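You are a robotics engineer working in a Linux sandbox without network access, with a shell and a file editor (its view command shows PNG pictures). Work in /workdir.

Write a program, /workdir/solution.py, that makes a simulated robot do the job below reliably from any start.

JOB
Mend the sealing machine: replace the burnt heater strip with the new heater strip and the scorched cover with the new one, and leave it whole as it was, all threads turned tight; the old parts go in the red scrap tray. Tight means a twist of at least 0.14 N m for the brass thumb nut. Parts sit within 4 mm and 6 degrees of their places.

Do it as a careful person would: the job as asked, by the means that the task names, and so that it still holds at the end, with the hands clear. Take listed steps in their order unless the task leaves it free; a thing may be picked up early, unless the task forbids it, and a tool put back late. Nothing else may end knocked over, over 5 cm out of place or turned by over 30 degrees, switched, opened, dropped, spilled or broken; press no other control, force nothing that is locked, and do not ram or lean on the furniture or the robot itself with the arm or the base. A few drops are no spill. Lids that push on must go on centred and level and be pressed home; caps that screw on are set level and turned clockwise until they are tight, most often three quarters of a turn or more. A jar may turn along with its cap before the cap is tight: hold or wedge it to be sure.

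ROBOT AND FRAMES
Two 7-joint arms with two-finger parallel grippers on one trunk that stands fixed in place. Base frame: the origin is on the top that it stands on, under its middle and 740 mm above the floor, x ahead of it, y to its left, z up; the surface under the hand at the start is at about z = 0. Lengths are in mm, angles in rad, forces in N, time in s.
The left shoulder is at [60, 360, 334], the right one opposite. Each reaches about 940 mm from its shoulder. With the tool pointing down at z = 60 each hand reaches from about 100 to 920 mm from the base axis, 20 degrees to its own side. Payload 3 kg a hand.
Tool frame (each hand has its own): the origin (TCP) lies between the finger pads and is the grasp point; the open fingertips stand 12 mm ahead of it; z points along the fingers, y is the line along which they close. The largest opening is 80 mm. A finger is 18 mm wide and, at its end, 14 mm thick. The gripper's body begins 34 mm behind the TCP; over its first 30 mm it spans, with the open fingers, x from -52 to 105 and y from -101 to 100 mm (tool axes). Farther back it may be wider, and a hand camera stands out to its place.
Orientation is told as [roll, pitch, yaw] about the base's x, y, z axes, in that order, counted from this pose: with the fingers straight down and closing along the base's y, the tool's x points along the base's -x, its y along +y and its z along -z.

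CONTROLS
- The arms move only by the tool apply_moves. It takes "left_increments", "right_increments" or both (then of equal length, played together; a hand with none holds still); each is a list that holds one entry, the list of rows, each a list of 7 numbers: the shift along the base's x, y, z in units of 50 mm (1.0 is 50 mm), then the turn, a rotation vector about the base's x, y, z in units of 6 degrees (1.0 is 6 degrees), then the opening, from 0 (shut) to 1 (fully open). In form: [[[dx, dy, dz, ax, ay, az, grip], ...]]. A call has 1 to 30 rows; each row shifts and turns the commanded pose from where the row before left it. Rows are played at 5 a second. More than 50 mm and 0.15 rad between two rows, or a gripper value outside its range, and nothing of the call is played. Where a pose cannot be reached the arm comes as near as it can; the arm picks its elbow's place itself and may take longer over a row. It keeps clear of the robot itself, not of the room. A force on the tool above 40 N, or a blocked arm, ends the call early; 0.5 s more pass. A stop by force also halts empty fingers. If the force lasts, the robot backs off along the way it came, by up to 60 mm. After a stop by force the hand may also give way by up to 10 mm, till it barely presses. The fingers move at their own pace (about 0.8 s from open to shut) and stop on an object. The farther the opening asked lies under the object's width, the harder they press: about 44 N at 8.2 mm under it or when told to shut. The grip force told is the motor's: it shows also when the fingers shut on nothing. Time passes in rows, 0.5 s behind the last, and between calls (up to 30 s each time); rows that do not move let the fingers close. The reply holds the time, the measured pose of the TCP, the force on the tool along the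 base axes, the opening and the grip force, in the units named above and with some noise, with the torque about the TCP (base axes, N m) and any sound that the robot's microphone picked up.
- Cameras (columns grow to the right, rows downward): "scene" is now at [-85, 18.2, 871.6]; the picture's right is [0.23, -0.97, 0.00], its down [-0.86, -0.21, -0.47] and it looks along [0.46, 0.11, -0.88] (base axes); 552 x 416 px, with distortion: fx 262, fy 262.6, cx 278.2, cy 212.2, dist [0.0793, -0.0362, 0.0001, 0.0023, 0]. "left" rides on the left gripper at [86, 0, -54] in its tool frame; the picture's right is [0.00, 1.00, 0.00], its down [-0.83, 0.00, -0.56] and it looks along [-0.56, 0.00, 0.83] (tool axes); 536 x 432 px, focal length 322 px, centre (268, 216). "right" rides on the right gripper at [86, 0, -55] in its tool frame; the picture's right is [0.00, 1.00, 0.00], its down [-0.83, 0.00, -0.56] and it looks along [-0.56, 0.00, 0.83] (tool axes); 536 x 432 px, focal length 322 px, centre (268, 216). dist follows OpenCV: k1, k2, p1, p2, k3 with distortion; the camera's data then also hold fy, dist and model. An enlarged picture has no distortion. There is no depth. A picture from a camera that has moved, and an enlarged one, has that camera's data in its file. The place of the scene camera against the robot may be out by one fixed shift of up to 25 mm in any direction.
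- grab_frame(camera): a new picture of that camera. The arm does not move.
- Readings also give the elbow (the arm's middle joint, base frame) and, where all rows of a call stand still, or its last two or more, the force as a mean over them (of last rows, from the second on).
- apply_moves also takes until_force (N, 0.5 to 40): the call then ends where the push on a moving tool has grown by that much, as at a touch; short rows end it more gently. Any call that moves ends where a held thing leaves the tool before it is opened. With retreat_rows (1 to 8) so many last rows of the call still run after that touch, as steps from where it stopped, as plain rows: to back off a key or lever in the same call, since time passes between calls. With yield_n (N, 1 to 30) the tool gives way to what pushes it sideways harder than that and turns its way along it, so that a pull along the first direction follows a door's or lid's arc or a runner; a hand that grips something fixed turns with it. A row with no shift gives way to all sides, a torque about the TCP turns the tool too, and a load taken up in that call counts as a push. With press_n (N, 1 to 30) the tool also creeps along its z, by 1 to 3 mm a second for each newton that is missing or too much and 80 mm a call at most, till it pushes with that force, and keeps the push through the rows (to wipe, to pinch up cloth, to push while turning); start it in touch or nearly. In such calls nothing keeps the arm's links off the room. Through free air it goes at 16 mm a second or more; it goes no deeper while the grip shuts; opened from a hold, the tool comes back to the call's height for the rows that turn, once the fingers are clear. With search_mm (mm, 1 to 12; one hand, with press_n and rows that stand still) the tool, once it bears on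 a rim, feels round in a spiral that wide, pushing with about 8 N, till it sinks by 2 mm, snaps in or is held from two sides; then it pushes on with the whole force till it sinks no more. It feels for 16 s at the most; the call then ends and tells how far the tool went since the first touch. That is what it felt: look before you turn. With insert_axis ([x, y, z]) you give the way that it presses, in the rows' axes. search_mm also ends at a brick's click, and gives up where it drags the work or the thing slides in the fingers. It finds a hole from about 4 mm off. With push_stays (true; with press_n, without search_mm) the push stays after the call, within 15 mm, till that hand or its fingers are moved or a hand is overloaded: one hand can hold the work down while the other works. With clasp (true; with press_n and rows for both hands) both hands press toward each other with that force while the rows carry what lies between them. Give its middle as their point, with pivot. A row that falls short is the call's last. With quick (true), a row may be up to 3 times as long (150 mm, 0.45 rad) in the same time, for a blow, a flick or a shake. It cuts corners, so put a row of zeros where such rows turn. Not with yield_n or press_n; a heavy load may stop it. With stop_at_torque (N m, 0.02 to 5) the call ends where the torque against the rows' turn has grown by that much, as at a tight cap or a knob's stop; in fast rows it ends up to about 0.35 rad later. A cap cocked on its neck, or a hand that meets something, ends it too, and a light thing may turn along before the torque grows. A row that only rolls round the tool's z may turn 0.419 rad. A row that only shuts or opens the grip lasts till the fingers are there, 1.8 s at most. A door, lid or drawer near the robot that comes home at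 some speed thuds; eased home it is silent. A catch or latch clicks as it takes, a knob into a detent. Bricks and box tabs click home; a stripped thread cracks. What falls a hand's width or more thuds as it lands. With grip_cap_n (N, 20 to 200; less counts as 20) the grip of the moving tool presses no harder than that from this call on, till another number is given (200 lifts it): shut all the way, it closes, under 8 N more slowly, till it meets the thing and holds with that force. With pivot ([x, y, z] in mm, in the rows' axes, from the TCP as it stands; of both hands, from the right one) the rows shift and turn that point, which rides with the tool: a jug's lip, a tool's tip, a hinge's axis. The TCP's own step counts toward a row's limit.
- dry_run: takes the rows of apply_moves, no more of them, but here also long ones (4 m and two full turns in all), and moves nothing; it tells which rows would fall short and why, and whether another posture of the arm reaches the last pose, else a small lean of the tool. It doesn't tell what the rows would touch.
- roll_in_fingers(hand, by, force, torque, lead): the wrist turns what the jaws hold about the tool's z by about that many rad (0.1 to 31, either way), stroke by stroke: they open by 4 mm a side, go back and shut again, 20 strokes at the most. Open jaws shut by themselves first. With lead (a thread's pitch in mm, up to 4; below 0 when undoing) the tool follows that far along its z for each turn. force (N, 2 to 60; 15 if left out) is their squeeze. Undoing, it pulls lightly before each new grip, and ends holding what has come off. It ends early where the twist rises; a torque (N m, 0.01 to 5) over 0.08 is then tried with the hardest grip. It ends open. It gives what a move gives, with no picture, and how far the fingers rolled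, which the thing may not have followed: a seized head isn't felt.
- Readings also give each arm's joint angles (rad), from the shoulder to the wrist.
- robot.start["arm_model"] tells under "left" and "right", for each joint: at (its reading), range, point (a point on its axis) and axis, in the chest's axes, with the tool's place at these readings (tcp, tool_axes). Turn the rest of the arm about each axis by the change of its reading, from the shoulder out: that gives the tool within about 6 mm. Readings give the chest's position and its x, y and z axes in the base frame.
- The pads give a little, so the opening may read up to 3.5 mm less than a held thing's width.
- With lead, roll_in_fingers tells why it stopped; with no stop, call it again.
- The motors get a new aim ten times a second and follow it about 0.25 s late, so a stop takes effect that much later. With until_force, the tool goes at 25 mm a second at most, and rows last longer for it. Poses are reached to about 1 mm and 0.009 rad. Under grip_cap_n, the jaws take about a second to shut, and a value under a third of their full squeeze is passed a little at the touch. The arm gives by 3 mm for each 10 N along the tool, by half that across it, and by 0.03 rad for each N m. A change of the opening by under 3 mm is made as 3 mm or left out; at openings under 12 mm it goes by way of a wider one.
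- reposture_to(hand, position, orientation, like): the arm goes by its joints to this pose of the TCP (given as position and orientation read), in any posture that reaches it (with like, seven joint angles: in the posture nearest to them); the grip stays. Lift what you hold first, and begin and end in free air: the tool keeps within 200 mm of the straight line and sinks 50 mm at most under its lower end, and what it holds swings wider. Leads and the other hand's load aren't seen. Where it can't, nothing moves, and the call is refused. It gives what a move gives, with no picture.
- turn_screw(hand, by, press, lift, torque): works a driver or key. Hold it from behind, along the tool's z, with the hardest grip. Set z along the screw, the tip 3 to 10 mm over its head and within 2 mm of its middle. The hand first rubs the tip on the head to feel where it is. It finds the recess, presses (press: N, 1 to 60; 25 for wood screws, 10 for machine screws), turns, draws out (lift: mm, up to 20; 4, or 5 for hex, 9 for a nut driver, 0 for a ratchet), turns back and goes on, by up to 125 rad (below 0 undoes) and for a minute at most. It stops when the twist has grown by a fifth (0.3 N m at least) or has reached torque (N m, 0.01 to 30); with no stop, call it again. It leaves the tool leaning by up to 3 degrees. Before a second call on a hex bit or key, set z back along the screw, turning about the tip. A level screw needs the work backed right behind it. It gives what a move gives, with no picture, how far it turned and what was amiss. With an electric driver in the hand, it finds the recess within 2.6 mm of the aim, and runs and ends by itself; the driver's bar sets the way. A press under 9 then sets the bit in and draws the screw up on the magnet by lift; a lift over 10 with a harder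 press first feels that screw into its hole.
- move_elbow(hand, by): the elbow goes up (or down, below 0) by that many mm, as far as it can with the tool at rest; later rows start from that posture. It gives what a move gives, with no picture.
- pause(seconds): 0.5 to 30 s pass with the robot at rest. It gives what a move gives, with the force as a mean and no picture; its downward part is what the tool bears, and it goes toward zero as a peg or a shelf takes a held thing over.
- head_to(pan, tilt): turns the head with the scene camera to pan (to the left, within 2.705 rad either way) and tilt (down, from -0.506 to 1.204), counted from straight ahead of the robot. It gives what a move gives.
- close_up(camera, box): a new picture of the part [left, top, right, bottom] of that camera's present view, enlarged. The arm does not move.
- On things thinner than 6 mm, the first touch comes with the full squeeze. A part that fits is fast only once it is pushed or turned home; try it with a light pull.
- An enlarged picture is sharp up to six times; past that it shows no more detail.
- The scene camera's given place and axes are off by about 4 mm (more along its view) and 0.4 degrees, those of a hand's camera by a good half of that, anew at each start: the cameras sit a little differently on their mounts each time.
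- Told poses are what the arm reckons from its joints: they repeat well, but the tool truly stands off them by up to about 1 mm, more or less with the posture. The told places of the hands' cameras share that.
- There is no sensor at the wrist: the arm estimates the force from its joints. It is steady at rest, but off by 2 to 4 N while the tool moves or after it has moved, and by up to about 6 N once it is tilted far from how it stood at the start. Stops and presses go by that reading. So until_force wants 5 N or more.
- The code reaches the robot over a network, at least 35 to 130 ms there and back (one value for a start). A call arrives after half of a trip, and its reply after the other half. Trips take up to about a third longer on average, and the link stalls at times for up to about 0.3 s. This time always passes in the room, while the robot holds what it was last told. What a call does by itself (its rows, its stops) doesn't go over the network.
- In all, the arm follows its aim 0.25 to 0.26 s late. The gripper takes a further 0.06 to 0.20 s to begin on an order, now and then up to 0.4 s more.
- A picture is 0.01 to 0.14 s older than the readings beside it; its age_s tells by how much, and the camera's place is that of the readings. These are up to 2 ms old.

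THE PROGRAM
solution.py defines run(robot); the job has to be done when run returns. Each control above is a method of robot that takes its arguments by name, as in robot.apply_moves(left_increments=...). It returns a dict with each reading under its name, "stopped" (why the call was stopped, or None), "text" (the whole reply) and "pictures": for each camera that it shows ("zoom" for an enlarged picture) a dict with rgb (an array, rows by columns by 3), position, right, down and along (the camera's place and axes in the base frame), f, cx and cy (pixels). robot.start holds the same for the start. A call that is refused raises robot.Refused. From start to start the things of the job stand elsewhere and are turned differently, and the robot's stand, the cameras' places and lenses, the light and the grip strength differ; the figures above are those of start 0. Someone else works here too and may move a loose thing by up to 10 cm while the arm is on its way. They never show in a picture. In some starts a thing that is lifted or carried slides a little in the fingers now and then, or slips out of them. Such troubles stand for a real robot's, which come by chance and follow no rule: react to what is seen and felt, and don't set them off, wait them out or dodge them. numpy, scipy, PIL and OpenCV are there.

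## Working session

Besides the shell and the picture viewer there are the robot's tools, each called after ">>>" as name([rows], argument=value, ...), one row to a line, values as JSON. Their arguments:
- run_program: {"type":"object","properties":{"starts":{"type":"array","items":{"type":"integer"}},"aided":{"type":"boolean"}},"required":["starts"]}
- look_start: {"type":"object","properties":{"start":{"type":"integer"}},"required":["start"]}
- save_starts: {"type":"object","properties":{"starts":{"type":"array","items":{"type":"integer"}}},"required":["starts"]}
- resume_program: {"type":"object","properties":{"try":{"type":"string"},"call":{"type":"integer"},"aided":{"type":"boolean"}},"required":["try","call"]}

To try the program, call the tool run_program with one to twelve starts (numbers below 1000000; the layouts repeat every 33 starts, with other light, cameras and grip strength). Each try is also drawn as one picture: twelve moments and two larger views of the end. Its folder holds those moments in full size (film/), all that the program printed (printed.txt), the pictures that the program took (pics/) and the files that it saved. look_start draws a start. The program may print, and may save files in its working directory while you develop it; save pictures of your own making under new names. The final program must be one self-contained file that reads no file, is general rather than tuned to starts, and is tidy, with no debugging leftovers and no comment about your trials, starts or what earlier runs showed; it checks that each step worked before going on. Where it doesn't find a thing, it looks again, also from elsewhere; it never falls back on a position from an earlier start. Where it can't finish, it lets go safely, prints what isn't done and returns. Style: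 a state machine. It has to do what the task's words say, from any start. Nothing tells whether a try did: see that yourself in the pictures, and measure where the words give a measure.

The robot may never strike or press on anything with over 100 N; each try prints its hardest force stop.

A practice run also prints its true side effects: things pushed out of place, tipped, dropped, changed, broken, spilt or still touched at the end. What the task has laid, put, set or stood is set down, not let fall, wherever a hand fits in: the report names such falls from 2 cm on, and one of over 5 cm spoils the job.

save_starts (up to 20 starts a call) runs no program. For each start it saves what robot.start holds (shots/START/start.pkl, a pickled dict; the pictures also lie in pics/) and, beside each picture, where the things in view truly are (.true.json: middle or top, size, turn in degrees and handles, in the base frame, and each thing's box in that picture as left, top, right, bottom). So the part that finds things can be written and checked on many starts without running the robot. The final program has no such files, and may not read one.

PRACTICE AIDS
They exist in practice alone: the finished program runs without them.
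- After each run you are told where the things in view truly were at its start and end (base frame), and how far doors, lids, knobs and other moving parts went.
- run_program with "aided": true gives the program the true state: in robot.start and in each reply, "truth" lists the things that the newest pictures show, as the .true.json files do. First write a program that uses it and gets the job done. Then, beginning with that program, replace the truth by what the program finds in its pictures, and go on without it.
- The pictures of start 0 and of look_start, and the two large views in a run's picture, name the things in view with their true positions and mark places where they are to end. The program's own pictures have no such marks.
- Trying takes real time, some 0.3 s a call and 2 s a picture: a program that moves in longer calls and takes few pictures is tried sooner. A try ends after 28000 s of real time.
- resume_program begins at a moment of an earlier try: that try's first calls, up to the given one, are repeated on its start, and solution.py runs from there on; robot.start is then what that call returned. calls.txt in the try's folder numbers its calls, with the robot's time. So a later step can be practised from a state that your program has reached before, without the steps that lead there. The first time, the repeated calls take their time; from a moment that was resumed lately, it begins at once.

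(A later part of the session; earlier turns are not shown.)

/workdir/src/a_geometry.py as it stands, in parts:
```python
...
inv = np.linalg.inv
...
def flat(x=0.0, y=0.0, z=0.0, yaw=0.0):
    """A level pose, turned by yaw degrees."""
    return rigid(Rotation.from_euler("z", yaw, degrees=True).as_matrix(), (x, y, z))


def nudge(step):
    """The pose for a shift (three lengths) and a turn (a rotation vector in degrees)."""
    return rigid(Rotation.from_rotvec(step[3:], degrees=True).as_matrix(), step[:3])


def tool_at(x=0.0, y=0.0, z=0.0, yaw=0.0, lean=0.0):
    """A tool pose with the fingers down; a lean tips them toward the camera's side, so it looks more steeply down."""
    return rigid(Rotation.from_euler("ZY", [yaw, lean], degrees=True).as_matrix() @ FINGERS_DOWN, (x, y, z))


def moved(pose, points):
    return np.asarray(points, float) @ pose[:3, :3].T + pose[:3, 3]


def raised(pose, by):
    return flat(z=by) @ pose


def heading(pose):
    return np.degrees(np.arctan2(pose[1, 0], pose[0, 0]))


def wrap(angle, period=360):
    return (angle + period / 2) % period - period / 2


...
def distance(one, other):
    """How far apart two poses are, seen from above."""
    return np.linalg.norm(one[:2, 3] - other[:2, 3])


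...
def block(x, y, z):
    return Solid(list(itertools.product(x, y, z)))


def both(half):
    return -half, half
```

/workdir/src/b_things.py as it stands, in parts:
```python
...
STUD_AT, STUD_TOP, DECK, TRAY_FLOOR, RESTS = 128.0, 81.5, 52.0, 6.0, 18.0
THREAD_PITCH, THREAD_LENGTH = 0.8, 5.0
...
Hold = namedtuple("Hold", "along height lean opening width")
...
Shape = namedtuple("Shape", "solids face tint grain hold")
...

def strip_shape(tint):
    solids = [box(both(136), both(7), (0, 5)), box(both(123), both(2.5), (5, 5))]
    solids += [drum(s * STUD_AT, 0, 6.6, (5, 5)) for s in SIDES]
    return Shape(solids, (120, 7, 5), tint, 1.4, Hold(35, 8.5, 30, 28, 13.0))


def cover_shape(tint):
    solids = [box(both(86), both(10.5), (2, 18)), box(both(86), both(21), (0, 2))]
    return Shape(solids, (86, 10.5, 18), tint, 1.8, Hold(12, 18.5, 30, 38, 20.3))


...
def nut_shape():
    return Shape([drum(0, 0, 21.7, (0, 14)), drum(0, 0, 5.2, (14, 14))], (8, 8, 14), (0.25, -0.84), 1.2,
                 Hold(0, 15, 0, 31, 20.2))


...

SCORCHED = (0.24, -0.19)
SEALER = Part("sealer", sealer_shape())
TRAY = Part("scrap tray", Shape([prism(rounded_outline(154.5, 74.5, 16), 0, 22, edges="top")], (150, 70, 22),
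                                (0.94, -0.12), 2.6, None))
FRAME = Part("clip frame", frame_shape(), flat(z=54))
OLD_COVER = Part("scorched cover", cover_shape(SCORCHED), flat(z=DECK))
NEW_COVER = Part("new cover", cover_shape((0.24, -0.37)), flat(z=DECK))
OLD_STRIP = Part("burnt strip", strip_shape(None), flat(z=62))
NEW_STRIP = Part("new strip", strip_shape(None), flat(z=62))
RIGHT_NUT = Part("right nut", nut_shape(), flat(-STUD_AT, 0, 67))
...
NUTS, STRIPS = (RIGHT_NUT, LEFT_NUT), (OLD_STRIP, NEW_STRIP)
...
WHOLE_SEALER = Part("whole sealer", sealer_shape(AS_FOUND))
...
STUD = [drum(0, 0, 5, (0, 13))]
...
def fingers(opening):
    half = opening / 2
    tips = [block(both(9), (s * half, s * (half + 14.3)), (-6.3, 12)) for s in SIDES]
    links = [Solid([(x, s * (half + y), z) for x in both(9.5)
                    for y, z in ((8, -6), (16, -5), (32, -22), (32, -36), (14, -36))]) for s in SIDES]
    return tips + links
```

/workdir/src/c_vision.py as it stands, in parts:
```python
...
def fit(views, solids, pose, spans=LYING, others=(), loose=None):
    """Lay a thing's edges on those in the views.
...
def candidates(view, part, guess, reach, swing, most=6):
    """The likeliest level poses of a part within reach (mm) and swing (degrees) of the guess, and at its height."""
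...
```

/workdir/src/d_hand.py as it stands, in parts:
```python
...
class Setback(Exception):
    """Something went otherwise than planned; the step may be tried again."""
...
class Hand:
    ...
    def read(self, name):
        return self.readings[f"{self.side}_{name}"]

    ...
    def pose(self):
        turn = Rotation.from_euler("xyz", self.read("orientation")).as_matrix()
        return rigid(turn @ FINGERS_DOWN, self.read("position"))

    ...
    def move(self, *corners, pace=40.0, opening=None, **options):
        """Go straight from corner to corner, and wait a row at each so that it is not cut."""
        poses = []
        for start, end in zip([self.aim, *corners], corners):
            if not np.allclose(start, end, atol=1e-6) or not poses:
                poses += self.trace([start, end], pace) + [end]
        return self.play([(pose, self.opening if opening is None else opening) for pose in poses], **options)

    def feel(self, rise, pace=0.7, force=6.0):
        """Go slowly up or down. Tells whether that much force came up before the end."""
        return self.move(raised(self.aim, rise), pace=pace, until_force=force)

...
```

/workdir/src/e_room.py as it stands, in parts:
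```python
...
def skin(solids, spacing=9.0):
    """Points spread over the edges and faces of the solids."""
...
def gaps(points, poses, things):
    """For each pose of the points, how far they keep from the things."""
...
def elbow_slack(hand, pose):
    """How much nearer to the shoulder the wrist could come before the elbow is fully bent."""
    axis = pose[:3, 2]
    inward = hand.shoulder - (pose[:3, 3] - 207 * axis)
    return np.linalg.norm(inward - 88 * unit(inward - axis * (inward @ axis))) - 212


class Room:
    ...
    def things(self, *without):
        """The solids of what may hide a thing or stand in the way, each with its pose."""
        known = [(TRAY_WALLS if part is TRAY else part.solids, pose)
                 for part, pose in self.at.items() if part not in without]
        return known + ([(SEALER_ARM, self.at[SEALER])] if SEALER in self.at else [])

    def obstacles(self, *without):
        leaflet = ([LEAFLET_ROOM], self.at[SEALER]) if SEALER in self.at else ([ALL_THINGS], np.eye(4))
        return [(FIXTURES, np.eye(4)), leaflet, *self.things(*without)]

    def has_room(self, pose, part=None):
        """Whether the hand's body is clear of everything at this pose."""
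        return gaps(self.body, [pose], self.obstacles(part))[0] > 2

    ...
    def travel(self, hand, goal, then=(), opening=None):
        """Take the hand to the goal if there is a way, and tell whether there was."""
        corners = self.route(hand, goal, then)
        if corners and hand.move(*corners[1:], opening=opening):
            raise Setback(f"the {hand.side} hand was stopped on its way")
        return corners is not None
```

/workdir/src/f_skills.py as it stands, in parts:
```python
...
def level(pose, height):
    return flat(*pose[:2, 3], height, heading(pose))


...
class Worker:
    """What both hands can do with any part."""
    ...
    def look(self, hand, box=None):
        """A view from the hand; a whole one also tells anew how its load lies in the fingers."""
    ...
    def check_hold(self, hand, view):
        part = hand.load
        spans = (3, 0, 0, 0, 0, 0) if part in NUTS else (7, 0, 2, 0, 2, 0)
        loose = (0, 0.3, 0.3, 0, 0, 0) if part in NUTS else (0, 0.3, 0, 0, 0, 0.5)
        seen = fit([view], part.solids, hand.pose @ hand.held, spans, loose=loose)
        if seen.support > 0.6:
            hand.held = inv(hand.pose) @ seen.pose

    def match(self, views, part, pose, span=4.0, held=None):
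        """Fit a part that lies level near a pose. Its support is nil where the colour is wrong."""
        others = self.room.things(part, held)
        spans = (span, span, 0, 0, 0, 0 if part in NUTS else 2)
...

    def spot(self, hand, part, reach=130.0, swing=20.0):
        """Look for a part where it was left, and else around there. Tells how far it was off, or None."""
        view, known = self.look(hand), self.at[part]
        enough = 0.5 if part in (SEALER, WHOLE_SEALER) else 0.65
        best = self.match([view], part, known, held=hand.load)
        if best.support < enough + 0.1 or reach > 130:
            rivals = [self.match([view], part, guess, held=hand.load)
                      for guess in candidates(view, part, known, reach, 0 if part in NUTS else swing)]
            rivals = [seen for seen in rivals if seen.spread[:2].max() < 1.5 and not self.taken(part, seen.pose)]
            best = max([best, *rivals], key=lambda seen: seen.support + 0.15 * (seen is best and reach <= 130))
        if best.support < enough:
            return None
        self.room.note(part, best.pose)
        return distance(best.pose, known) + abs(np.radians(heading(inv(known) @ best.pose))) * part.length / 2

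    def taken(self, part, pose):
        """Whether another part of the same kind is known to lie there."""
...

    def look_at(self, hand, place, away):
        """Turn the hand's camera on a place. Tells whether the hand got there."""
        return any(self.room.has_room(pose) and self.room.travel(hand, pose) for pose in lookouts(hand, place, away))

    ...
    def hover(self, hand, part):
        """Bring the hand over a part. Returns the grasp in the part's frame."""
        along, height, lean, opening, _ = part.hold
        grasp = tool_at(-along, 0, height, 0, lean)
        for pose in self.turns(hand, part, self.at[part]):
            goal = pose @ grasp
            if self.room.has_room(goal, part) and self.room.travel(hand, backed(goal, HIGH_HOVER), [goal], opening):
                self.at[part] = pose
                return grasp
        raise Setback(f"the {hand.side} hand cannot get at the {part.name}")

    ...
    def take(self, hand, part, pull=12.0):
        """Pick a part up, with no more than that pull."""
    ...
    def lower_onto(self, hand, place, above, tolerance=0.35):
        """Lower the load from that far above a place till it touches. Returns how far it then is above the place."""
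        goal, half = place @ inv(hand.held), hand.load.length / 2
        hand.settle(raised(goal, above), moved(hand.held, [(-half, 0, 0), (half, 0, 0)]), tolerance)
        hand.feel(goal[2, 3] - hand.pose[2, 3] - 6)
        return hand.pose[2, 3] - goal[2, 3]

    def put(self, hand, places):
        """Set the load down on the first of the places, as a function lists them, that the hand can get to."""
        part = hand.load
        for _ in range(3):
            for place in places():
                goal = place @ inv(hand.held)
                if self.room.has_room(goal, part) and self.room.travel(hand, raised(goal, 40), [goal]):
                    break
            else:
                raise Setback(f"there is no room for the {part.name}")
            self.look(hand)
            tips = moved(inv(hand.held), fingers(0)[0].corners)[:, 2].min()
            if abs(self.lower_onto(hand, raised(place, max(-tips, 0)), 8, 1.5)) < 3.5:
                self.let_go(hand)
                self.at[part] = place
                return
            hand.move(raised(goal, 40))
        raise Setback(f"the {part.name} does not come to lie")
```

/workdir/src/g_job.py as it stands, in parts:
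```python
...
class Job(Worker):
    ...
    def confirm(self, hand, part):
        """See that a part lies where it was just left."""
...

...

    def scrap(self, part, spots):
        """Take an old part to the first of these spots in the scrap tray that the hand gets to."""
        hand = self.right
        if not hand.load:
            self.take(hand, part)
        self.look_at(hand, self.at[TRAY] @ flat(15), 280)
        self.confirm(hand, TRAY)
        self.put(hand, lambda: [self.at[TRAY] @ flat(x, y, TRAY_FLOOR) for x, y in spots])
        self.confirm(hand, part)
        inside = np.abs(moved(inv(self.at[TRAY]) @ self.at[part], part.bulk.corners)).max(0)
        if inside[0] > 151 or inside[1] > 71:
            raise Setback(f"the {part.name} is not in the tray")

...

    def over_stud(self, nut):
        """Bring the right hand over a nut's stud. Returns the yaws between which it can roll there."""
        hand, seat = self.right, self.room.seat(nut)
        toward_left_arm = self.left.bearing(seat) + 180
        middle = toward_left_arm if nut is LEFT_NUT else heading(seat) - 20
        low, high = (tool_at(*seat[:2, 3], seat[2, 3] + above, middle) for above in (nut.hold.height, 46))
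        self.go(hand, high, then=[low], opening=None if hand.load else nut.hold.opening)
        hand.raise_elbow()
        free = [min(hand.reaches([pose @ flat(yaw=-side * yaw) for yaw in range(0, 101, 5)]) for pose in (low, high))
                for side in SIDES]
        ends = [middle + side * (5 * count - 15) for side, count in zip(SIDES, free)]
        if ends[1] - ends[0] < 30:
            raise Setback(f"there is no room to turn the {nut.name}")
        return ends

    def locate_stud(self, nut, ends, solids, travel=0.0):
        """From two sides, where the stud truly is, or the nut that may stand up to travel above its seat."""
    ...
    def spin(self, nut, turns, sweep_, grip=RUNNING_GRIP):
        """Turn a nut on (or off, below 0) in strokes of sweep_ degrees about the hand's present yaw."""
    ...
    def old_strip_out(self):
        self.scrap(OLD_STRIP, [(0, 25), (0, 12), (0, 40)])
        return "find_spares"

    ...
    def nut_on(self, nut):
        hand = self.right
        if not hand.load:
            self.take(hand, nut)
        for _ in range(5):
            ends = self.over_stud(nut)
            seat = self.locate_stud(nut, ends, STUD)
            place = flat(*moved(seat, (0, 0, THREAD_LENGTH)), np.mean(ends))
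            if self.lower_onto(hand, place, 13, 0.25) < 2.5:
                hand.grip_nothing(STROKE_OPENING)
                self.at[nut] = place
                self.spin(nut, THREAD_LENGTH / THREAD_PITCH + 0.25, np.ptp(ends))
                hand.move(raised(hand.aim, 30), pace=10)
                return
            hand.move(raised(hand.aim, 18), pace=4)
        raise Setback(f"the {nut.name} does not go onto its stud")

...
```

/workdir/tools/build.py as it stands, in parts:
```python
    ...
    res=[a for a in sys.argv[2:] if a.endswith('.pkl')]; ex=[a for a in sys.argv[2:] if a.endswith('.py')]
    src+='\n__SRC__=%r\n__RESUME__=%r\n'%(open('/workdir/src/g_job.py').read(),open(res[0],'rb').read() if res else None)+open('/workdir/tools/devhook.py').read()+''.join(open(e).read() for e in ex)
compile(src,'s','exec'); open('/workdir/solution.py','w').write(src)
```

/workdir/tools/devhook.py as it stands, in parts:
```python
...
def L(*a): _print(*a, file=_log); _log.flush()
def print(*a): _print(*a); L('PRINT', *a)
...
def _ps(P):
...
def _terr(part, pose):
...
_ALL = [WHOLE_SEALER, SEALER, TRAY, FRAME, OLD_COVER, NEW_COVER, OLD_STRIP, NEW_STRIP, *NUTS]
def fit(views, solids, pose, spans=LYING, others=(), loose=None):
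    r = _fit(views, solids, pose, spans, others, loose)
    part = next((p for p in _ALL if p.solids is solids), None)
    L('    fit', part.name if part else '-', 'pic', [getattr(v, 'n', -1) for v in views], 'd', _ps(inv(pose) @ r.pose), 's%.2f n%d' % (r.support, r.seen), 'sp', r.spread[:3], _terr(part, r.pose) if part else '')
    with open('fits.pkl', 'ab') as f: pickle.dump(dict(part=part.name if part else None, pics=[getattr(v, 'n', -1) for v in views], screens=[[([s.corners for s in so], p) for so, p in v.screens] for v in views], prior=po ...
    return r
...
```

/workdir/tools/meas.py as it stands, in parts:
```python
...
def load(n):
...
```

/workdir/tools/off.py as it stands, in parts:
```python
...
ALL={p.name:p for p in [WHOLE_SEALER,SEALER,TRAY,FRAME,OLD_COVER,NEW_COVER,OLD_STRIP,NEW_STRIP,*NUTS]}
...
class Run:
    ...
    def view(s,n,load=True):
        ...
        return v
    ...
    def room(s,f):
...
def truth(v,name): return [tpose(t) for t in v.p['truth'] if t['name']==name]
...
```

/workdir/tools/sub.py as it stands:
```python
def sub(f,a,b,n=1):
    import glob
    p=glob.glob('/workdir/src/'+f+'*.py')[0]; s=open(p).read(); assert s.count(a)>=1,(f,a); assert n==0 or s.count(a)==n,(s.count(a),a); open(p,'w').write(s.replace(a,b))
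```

```bash
cd /workdir; cat > /tmp/p.py <<'E'
import sys; sys.path.insert(0,'/workdir/tools')
from sub import sub
sub('c','''    support = min(found[group].mean() for group in (crosswise, ~crosswise) if group.sum() >= 3)
''','''    support = sum(share * (found[group].sum() + 1.2) / (group.sum() + 2)
                  for share, group in ((0.3, crosswise), (0.7, ~crosswise)))
''')
sub('f','''        part = hand.load
        spans = (3, 0, 0, 0, 0, 0) if part in NUTS else (7, 0, 2, 0, 2, 0)
        loose = (0, 0.3, 0.3, 0, 0, 0) if part in NUTS else (0, 0.3, 0, 0, 0, 0.5)
        seen = fit([view], part.solids, hand.pose @ hand.held, spans, loose=loose)
        if seen.support > 0.6:
            hand.held = inv(hand.pose) @ seen.pose
''','''        """Find how the load lies in the fingers. It may have slid down, and tipped about the line between them."""
        part = hand.load
        spans = (0.7, 0, 1.5, 0, 0, 0) if part in NUTS else (3, 0, 1.5, 0, 2, 0)
        loose = (0, 0.2, 0, 0, 0, 0) if part in NUTS else (0, 0.3, 0, 0, 0, 0.5)

        def slid(sink, tip):
            guess = raised(hand.pose @ nudge([0, 0, 0, 0, tip, 0]) @ hand.held, -sink)
            seen = fit([view], part.solids, guess, spans, loose=loose)
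            return seen._replace(support=seen.support - 0.003 * (abs(sink) + abs(tip)))

        best = slid(0, 0)
        if best.support < 0.85:
            tips = (0,) if part in NUTS else range(-12, 13, 4)
            best = max((slid(sink, tip) for sink in (-2, 0, 3, 6, 9) for tip in tips), key=lambda seen: seen.support)
        if best.support > 0.5:
            hand.held = inv(hand.pose) @ best.pose
''')
E
python3 /tmp/p.py; cat > tools/t_hold.py <<'E'
from off import *
TN={'burnt strip':'burnt heater strip','new strip':'new heater strip','left nut':'brass thumb nut','right nut':'brass thumb nut'}
class H: pass
import dv
for d in sorted(sum((glob.glob('/workdir/runs/'+a) for a in sys.argv[1:]),[])):
    r=Run(d.split('/')[-1]); out=[]; last=None
    for n,p in r.V.items():
        if not p['load'] or p['f']>400: continue
        part=ALL[p['load']]; h=H(); h.load=part; h.pose=p['tool']; al,ht,le,_,_=part.hold
        h.held=last[1] if last and last[0]==(part,n-last[2]) and 0 else p['held']; v=r.view(n,False)
        log=[]; f0=dv.fit
        def ff(*a,**k): x=f0(*a,**k); log.append(x); return x
        dv.fit=ff; t=time.time(); Worker.check_hold(None,h,v); t=time.time()-t; dv.fit=f0
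        P=h.pose@h.held; hh=part.bulk.corners[:,2].max(); c=moved(P,(0,0,hh/2)); T=[x for x in p['truth'] if x['name']==TN.get(part.name,part.name)]
        if not T: continue
        T=min(T,key=lambda x:np.linalg.norm(x['centre']-c)); e=P[:3,:3].T@(c-T['centre']); tilt=np.degrees(np.arccos(min(P[2,2],1))); nom=inv(tool_at(-al,0,ht,0,le)); ch=np.linalg.norm(moved(h.held,(-al,0,0))-moved(nom,(-al,0,0)))
        s=max(x.support for x in log); bad=np.abs(e).max()>1.3 or abs(tilt-T['tilt'])>1.2 or s<0.7 or ch>2
        if bad: out.append('%s#%d s%.2f slid%.1f e%s tilt%.1f/%d %.1fs'%(part.name,n,s,ch,e.round(1),tilt,T['tilt'],t))
    print(d.split('/')[-1],' | '.join(out)[:900])
E
cd tools; grep -n "import\|exec" dv.py; python3 t_hold.py '026*' '025*'
```

```text
1:import json,glob,os,sys
2:import numpy as np
5:exec(compile(source(os.environ.get('PARTS','abc')),'src','exec'))
22:import pickleTraceback (most recent call last):
  File "/workdir/tools/t_hold.py", line 13, in <module>
    dv.fit=ff; t=time.time(); Worker.check_hold(None,h,v); t=time.time()-t; dv.fit=f0
                 ^^^^
NameError: name 'time' is not defined. Did you forget to import 'time'?
```

```bash
cd /workdir/tools; sed -i 's/^import dv/import dv,time/' t_hold.py; python3 t_hold.py '026*' '025*'
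```

```text
025_start0 
026_start1 
026_start13 left nut#45 s0.81 slid4.6 e[-0.5  0.4  0.9] tilt0.4/0 0.1s | left nut#47 s0.79 slid4.3 e[-0.7  0.   0.9] tilt0.2/0 0.1s | left nut#49 s0.74 slid4.9 e[-0.5 -0.2 -0. ] tilt0.5/1 0.1s | left nut#51 s0.85 slid4.5 e[-1.2 -0.1  0.4] tilt0.3/0 0.1s | left nut#53 s0.77 slid5.2 e[ 0.1 -0.5  0.6] tilt0.3/0 0.1s | left nut#55 s0.83 slid4.6 e[-1.2  0.   1. ] tilt0.4/0 0.1s | left nut#57 s0.66 slid7.4 e[-0.8 -0.2 -0.1] tilt0.2/0 0.0s | left nut#59 s0.72 slid7.0 e[-1.3 -0.2  0.4] tilt0.3/0 0.1s | left nut#61 s0.64 slid7.4 e[-0.1 -0.7 -0. ] tilt0.3/0 0.1s | left nut#63 s0.74 slid7.0 e[-1.6 -0.2  0.6] tilt0.5/1 0.1s | left nut#65 s0.61 slid7.5 e[-0.8 -0.2  0.6] tilt0.2/0 0.1s | left nut#67 s0.72 slid7.5 e[-0.6  0.3  0.5] tilt0.4/0 0.1s | left nut#69 s0.64 slid7.6 e[ 0.2 -0.2  1. ] tilt0.3/0 0.0s | left nut#71 s0.69 slid7.3 e[-0.5 -0.3  0.2] tilt0.4/0 0.0s | left nut#73 s0.64 slid7.8 e[-0.8 -0.2  0. ] ti
026_start24 clip frame#6 s0.92 slid4.7 e[-0.  -0.1  0.2] tilt4.7/4 1.3s | clip frame#7 s0.85 slid4.3 e[-0.2  0.3 -0.1] tilt0.5/1 0.0s
026_start3 
026_start32 
026_start9 
```

```bash
cd /workdir; cat > /tmp/p.py <<'E'
import sys; sys.path.insert(0,'/workdir/tools')
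from sub import sub
sub('f','''        spans = (0.7, 0, 1.5, 0, 0, 0) if part in NUTS else (3, 0, 1.5, 0, 2, 0)
        loose = (0, 0.2, 0, 0, 0, 0) if part in NUTS else (0, 0.3, 0, 0, 0, 0.5)
''','''        spans = (0, 0, 2, 0, 0, 0) if part in NUTS else (3, 0, 1.5, 0, 2, 0)
        loose = (0, 0.2, 0, 0, 0, 0) if part in NUTS else (0, 0.3, 0, 0, 0, 0.5)
''')
sub('f','''        enough = 0.5 if part in (SEALER, WHOLE_SEALER) else 0.65
''','')
sub('f','best.support < enough + 0.1 or','best.support < 0.8 or')
sub('f','seen.support + 0.15 * (seen','seen.support + 0.08 * (seen')
sub('f','if best.support < enough:','if best.support < (0.5 if part.tint else 0.65):')
sub('f','''        hand.feel(goal[2, 3] - hand.pose[2, 3] - 6)
        return hand.pose[2, 3] - goal[2, 3]
''','''        hand.feel(goal[2, 3] - hand.pose[2, 3] - 3)
        if hand.pose[2, 3] - goal[2, 3] > 1.5:
            self.look(hand)
        return (hand.pose @ hand.held - place)[2, 3]
''')
sub('f','''            if abs(self.lower_onto(hand, raised(place, max(-tips, 0)), 8, 1.5)) < 3.5:''','''            if self.lower_onto(hand, raised(place, max(-tips, 0)), 8, 1.5) < 3.5:''')
sub('b','''def strip_shape(tint):''','''def strip_shape(lean):''')
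sub('b','''Shape(solids, (120, 7, 5), tint, 1.4, Hold(35, 8.5, 30, 28, 13.0))''','''Shape(solids, (120, 7, 5), None, 1.4, Hold(lean + 5, 7.5, lean, 28, 13.0))''')
sub('b','def cover_shape(tint):','def cover_shape(tint, lean):')
sub('b','Hold(12, 18.5, 30, 38, 20.3)','Hold(12, 18.5, lean, 38, 20.3)')
sub('b','cover_shape(SCORCHED)','cover_shape((0.24, -0.19), 22)')
sub('b','SCORCHED = (0.24, -0.19)\n','')
sub('b','cover_shape((0.24, -0.37))','cover_shape((0.24, -0.37), 30)')
sub('b','"burnt strip", strip_shape(None)','"burnt strip", strip_shape(22)')
sub('b','"new strip", strip_shape(None)','"new strip", strip_shape(30)')
sub('b','Hold(0, 15, 0, 31, 20.2)','Hold(0, 14, 0, 31, 20.2)')
s=open('/workdir/src/g_job.py').read()
a=s.index('    def scrap('); b=s.index('    def over_stud(')
s=s[:a]+'''    def tray_places(self, part, rows):
        """Places along these rows of the scrap tray with room for a part and the fingers.

        Those a little above the floor come last; they are for where the hand would meet the sealer.
        """
        play, beside = 143 - part.length / 2, part.hold.opening / 2 + 14
        outline = skin([block(both(part.length / 2), both(beside), (0, 5))])
        for rise, y, x, turn in itertools.product((0, 9), rows, (0, 0.5, -0.5, 1, -1), (0, 180)):
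            place = self.at[TRAY] @ flat(x * play, y, TRAY_FLOOR + rise, turn)
            if gaps(outline, [place], self.room.things(part))[0] > 1:
                yield place

    def scrap(self, part, rows):
        hand = self.right
        if not hand.load:
            self.take(hand, part)
        self.look_at(hand, self.at[TRAY] @ flat(15), 280)
        self.confirm(hand, TRAY)
        self.put(hand, lambda: self.tray_places(part, rows))
        self.at[part] = level(self.at[part], TRAY_FLOOR)
        self.confirm(hand, part)
        inside = np.abs(moved(inv(self.at[TRAY]) @ self.at[part], part.bulk.corners)).max(0)
        if inside[0] > 152 or inside[1] > 72:
            raise Setback(f"the {part.name} is not in the tray")

    def old_cover_out(self):
        self.scrap(OLD_COVER, (25, 33, 15, -33))
        return "right_nut_off"

'''+s[b:]
s=s.replace("self.scrap(OLD_STRIP, [(0, 25), (0, 12), (0, 40)])","self.scrap(OLD_STRIP, (-32, -38, -24, -16, 20, 30, 38))")
s=s.replace('''        for _ in range(5):
            ends = self.over_stud(nut)
            seat = self.locate_stud(nut, ends, STUD)
            place = flat(*moved(seat, (0, 0, THREAD_LENGTH)), np.mean(ends))
''','''        for aim_off in (0, 0, 1, -1, 2, -2):
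            ends = self.over_stud(nut)
            seat = self.locate_stud(nut, ends, STUD)
            place = flat(*moved(seat, (0, 0, THREAD_LENGTH)), np.mean(ends)) @ flat(aim_off)
''')
s=s.replace('''                self.at[nut] = place
                self.spin(''','''                self.at[nut] = place
                hand.move(tool_at(*hand.aim[:2, 3], place[2, 3] + nut.hold.height + 0.5, np.mean(ends)))
                self.spin(''')
open('/workdir/src/g_job.py','w').write(s)
sub('e','''        return gaps(self.body, [pose], self.obstacles(part))[0] > 2''','''        return gaps(self.body, [pose], self.obstacles(part))[0] > 2''')
sub('f','''                if self.room.has_room(goal, part) and self.room.travel(hand, raised(goal, 40), [goal]):''','''                if self.room.admits(hand, goal, part) and self.room.travel(hand, raised(goal, 40), [goal]):''')
sub('f','self.room.has_room(goal, part) and self.room.travel(hand, backed','self.room.admits(hand, goal, part) and self.room.travel(hand, backed')
sub('f','self.room.has_room(pose) and','self.room.admits(hand, pose) and')
sub('e','''    def has_room(self, pose, part=None):
        """Whether the hand's body is clear of everything at this pose."""
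        return gaps(self.body, [pose], self.obstacles(part))[0] > 2''','''    def admits(self, hand, pose, part=None):
        """Whether the hand's body is clear of everything at this pose, and not too near its own shoulder."""
        return elbow_slack(hand, pose) > -12 and gaps(self.body, [pose], self.obstacles(part))[0] > 2''')
E
python3 /tmp/p.py; cat >> tools/devhook.py <<'E'
_ch = Worker.check_hold
def _c(self, hand, view):
    b = hand.held; _ch(self, hand, view); d = inv(b) @ hand.held; a = np.degrees(Rotation.from_matrix(d[:3, :3]).magnitude())
    if np.linalg.norm(d[:3, 3]) > 2 or a > 1.5: L('HOLD', hand.load.name, 'pic', view.n, _ps(d), _terr(hand.load, hand.pose @ hand.held).replace('truth err', 'TE'))
Worker.check_hold = _c
E
sed -i "s/^def fit(views, solids, pose, spans=LYING, others=(), loose=None):\$/&/" tools/devhook.py
cat > tools/t_spot.py <<'E'
from off import *
import time
TN={'burnt strip':'burnt heater strip','new strip':'new heater strip','left nut':'brass thumb nut','right nut':'brass thumb nut','sealer':'bar sealer','whole sealer':'bar sealer','scrap tray':'red scrap tray'}
st={}
for d in sorted(sum((glob.glob('/workdir/runs/'+a) for a in sys.argv[1:]),[])):
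    r=Run(d.split('/')[-1]); out=[]; done=set()
    for f in r.F:
        if not f['part'] or len(f['pics'])>1 or (f['pics'][0],f['part']) in done or f['spans'][1]==0: continue
        n=f['pics'][0]; done.add((n,f['part'])); part=ALL[f['part']]; v=r.view(n); T=truth(v,TN.get(part.name,part.name))
        if not T: continue
        t=min(T,key=lambda t:distance(t,f['prior'])); t=flat(*t[:2,3],f['prior'][2,3],heading(t))
        if part not in(SEALER,WHOLE_SEALER): t=flat(*t[:3,3],heading(f['prior'])+wrap(heading(t)-heading(f['prior']),180))
        if part in NUTS: t=flat(*t[:3,3],heading(f['prior']))
        w=Worker.__new__(Worker); w.room=r.room(f); w.at=w.room.at; ld=ALL.get(v.p['load'])
        b=w.match([v],part,t@flat(1.2,-1),held=ld); R=[w.match([v],part,g,held=ld) for g in candidates(v,part,t@flat(30,20),130,0 if part in NUTS else 20)]
        R=[x for x in R if x.spread[:2].max()<1.5 and not w.taken(part,x.pose)]; hit=any(distance(x.pose,t)<3 for x in R); F=[x for x in R if distance(x.pose,t)>4]
        fs=max([x.support for x in F]+[0]); st.setdefault(part.name,[]).append((b.support,fs,distance(b.pose,t),hit))
        if b.support<0.62 or b.support-fs<0.1 or distance(b.pose,t)>2: out.append('%s#%d %.2f/%.2f e%.1f%s'%(part.name,n,b.support,fs,distance(b.pose,t),'' if b.support-fs>=.1 or not F else ' at'+str((inv(t)@max(F,key=lambda x:x.support).pose)[:2,3].round())))
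    print(d.split('/')[-1],' | '.join(out)[:600])
for k,a in st.items(): a=np.array(a); print(k,len(a),'true',np.percentile(a[:,0],(0,10,50)).round(2),'false',np.percentile(a[:,1],(50,90,100)).round(2),'err',np.percentile(a[:,2],(50,100)).round(1),'search hit %.2f'%a[:,3].mean())
E
cd tools; time python3 t_spot.py '026*' '025*' '024*'
```

```text
024_start0 new strip#7 0.97/0.92 e2.3 at[8. 2.] | new cover#8 0.97/0.00 e2.3 | new strip#9 0.83/0.85 e1.1 at[7. 1.] | new strip#13 0.81/0.73 e4.0 at[-42.   0.] | right nut#28 0.91/0.00 e3.2 | right nut#29 0.34/0.81 e2.7 at[-4.  1.] | right nut#31 0.86/0.00 e3.2 | right nut#32 0.44/0.83 e1.5 at[-5.  0.] | right nut#33 0.45/0.63 e1.7 at[-7.  1.] | right nut#34 0.84/0.00 e3.3 | right nut#35 0.46/0.78 e1.6 at[-5.  1.] | right nut#36 0.00/0.62 e4.6 at[-7.  1.] | right nut#37 0.88/0.00 e3.2 | right nut#38 0.33/0.81 e3.0 at[-4.  1.] | right nut#39 0.28/0.60 e3.5 at[-7.  1.] | right nut#40 0.86/0.00 e3.2 | right
025_start0 new cover#12 0.87/0.00 e3.9 | new cover#13 0.77/0.71 e4.3 at[-31.   0.] | new cover#15 0.79/0.00 e4.5 | new cover#16 0.73/0.73 e5.4 at[-34.   0.] | new cover#19 0.79/0.00 e5.2 | clip frame#20 0.82/0.72 e0.6 at[-12.   1.] | clip frame#22 0.80/0.74 e0.4 at[-21.   0.] | clip frame#24 0.90/0.91 e0.9 at[-12.   0.]
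026_start1 clip frame#3 0.98/0.92 e0.3 at[-10.   0.] | clip frame#4 0.67/0.84 e5.3 at[-17.   0.] | clip frame#7 0.81/0.78 e0.1 at[-9.  0.] | scrap tray#11 0.91/0.93 e1.5 at[16.  1.] | right nut#19 0.79/0.71 e0.2 at[-57.   4.] | scrap tray#29 0.88/0.91 e1.3 at[16.  1.] | scrap tray#30 0.90/0.95 e1.2 at[15.  1.] | scrap tray#31 0.86/0.89 e1.3 at[7. 1.]
026_start13 clip frame#4 0.75/0.78 e3.0 at[-35.  -0.] | clip frame#7 0.75/0.79 e2.8 at[-15.   0.] | clip frame#10 0.86/0.76 e0.7 at[-11.   0.] | scorched cover#11 0.77/0.78 e4.7 at[-21.  -0.] | scorched cover#12 0.78/0.88 e5.6 at[-21.  -0.] | scrap tray#14 0.95/0.93 e2.0 at[14.  1.] | scorched cover#16 0.77/0.80 e5.1 at[19.  0.] | right nut#22 0.81/0.79 e0.6 at[-56.   3.] | scrap tray#32 0.95/0.84 e2.3 | burnt strip#34 0.85/0.91 e0.8 at[-9. -0.] | new strip#35 0.97/0.92 e1.7 at[12.  1.] | new strip#37 0.98/0.90 e0.8 at[-10.   0.]
026_start24 clip frame#4 0.69/0.87 e4.9 at[-18.  -1.] | clip frame#8 0.80/0.73 e0.5 at[-9.  0.] | scorched cover#9 0.72/0.00 e5.1 | scorched cover#10 0.74/0.79 e3.4 at[-13.  -0.] | scrap tray#12 0.86/0.93 e1.7 at[36.  6.] | scorched cover#14 0.74/0.00 e4.2 | right nut#20 0.79/0.76 e0.3 at[-56.   3.] | scrap tray#30 0.84/0.83 e1.1 at[15.  0.] | scrap tray#31 0.87/0.86 e1.2 at[6. 0.] | scrap tray#32 0.74/0.86 e1.5 at[7. 0.]
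026_start3 clip frame#4 0.70/0.89 e2.9 at[-18.   0.] | clip frame#7 0.80/0.74 e0.8 at[-10.  -1.] | scorched cover#9 0.78/0.87 e5.1 at[-13.  -1.] | scrap tray#11 0.84/0.92 e1.3 at[31.  1.] | scrap tray#30 0.85/0.80 e2.7 at[30.  1.] | scrap tray#31 0.84/0.87 e1.1 at[30.  1.] | scrap tray#32 0.83/0.87 e1.7 at[30.  2.]
026_start32 clip frame#4 0.69/0.91 e3.1 at[-16.  -0.] | clip frame#7 0.88/0.81 e0.5 at[-20.   0.] | scrap tray#11 0.90/0.86 e0.8 at[14.  2.] | right nut#19 0.78/0.74 e1.1 at[-56.   5.] | scrap tray#29 0.90/0.89 e1.0 at[16.  2.] | scrap tray#30 0.92/0.85 e1.8 at[15.  1.] | scrap tray#31 0.91/0.87 e1.1 at[16.  1.]
026_start9 scorched cover#8 0.75/0.76 e4.6 at[-37.   0.] | scorched cover#9 0.74/0.82 e4.8 at[-17.   0.] | scrap tray#11 0.87/0.91 e2.6 at[16.  1.] | scorched cover#13 0.77/0.00 e4.0 | scrap tray#29 0.92/0.87 e3.2 at[14.  1.] | scrap tray#30 0.91/0.81 e3.1 | scrap tray#31 0.92/0.86 e3.2 at[13.  1.]
sealer 26 true [0.84 0.86 0.9 ] false [0.6  0.66 0.74] err [0.5 1.6] search hit 0.73
scrap tray 29 true [0.74 0.84 0.91] false [0.86 0.93 0.95] err [1.5 3.2] search hit 0.45
burnt strip 2 true [0.85 0.85 0.85] false [0.79 0.89 0.91] err [1.1 1.5] search hit 1.00
new strip 10 true [0.81 0.83 0.97] false [0.85 0.92 0.92] err [1.1 4. ] search hit 0.80
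new cover 9 true [0.73 0.76 0.87] false [0.   0.73 0.73] err [3.9 5.4] search hit 1.00
left nut 12 true [0.68 0.78 0.83] false [0.   0.55 0.66] err [0.4 1.1] search hit 1.00
right nut 31 true [0.   0.28 0.79] false [0.62 0.81 0.86] err [1.6 4.6] search hit 0.45
clip frame 33 true [0.67 0.71 0.88] false [0.78 0.89 0.92] err [0.5 5.3] search hit 1.00
whole sealer 6 true [0.86 0.88 0.92] false [0.6  0.64 0.67] err [0.6 1. ] search hit 1.00
scorched cover 24 true [0.72 0.74 0.97] false [0.77 0.83 0.88] err [0.7 5.6] search hit 0.88
real	0m52.791s
user	1m21.547s
sys	0m1.593s
```

```bash
cd /workdir; wc -l src/*.py
```

```text
  120 src/a_geometry.py
  114 src/b_things.py
  228 src/c_vision.py
  169 src/d_hand.py
  104 src/e_room.py
  204 src/f_skills.py
  340 src/g_job.py
 1279 total
```

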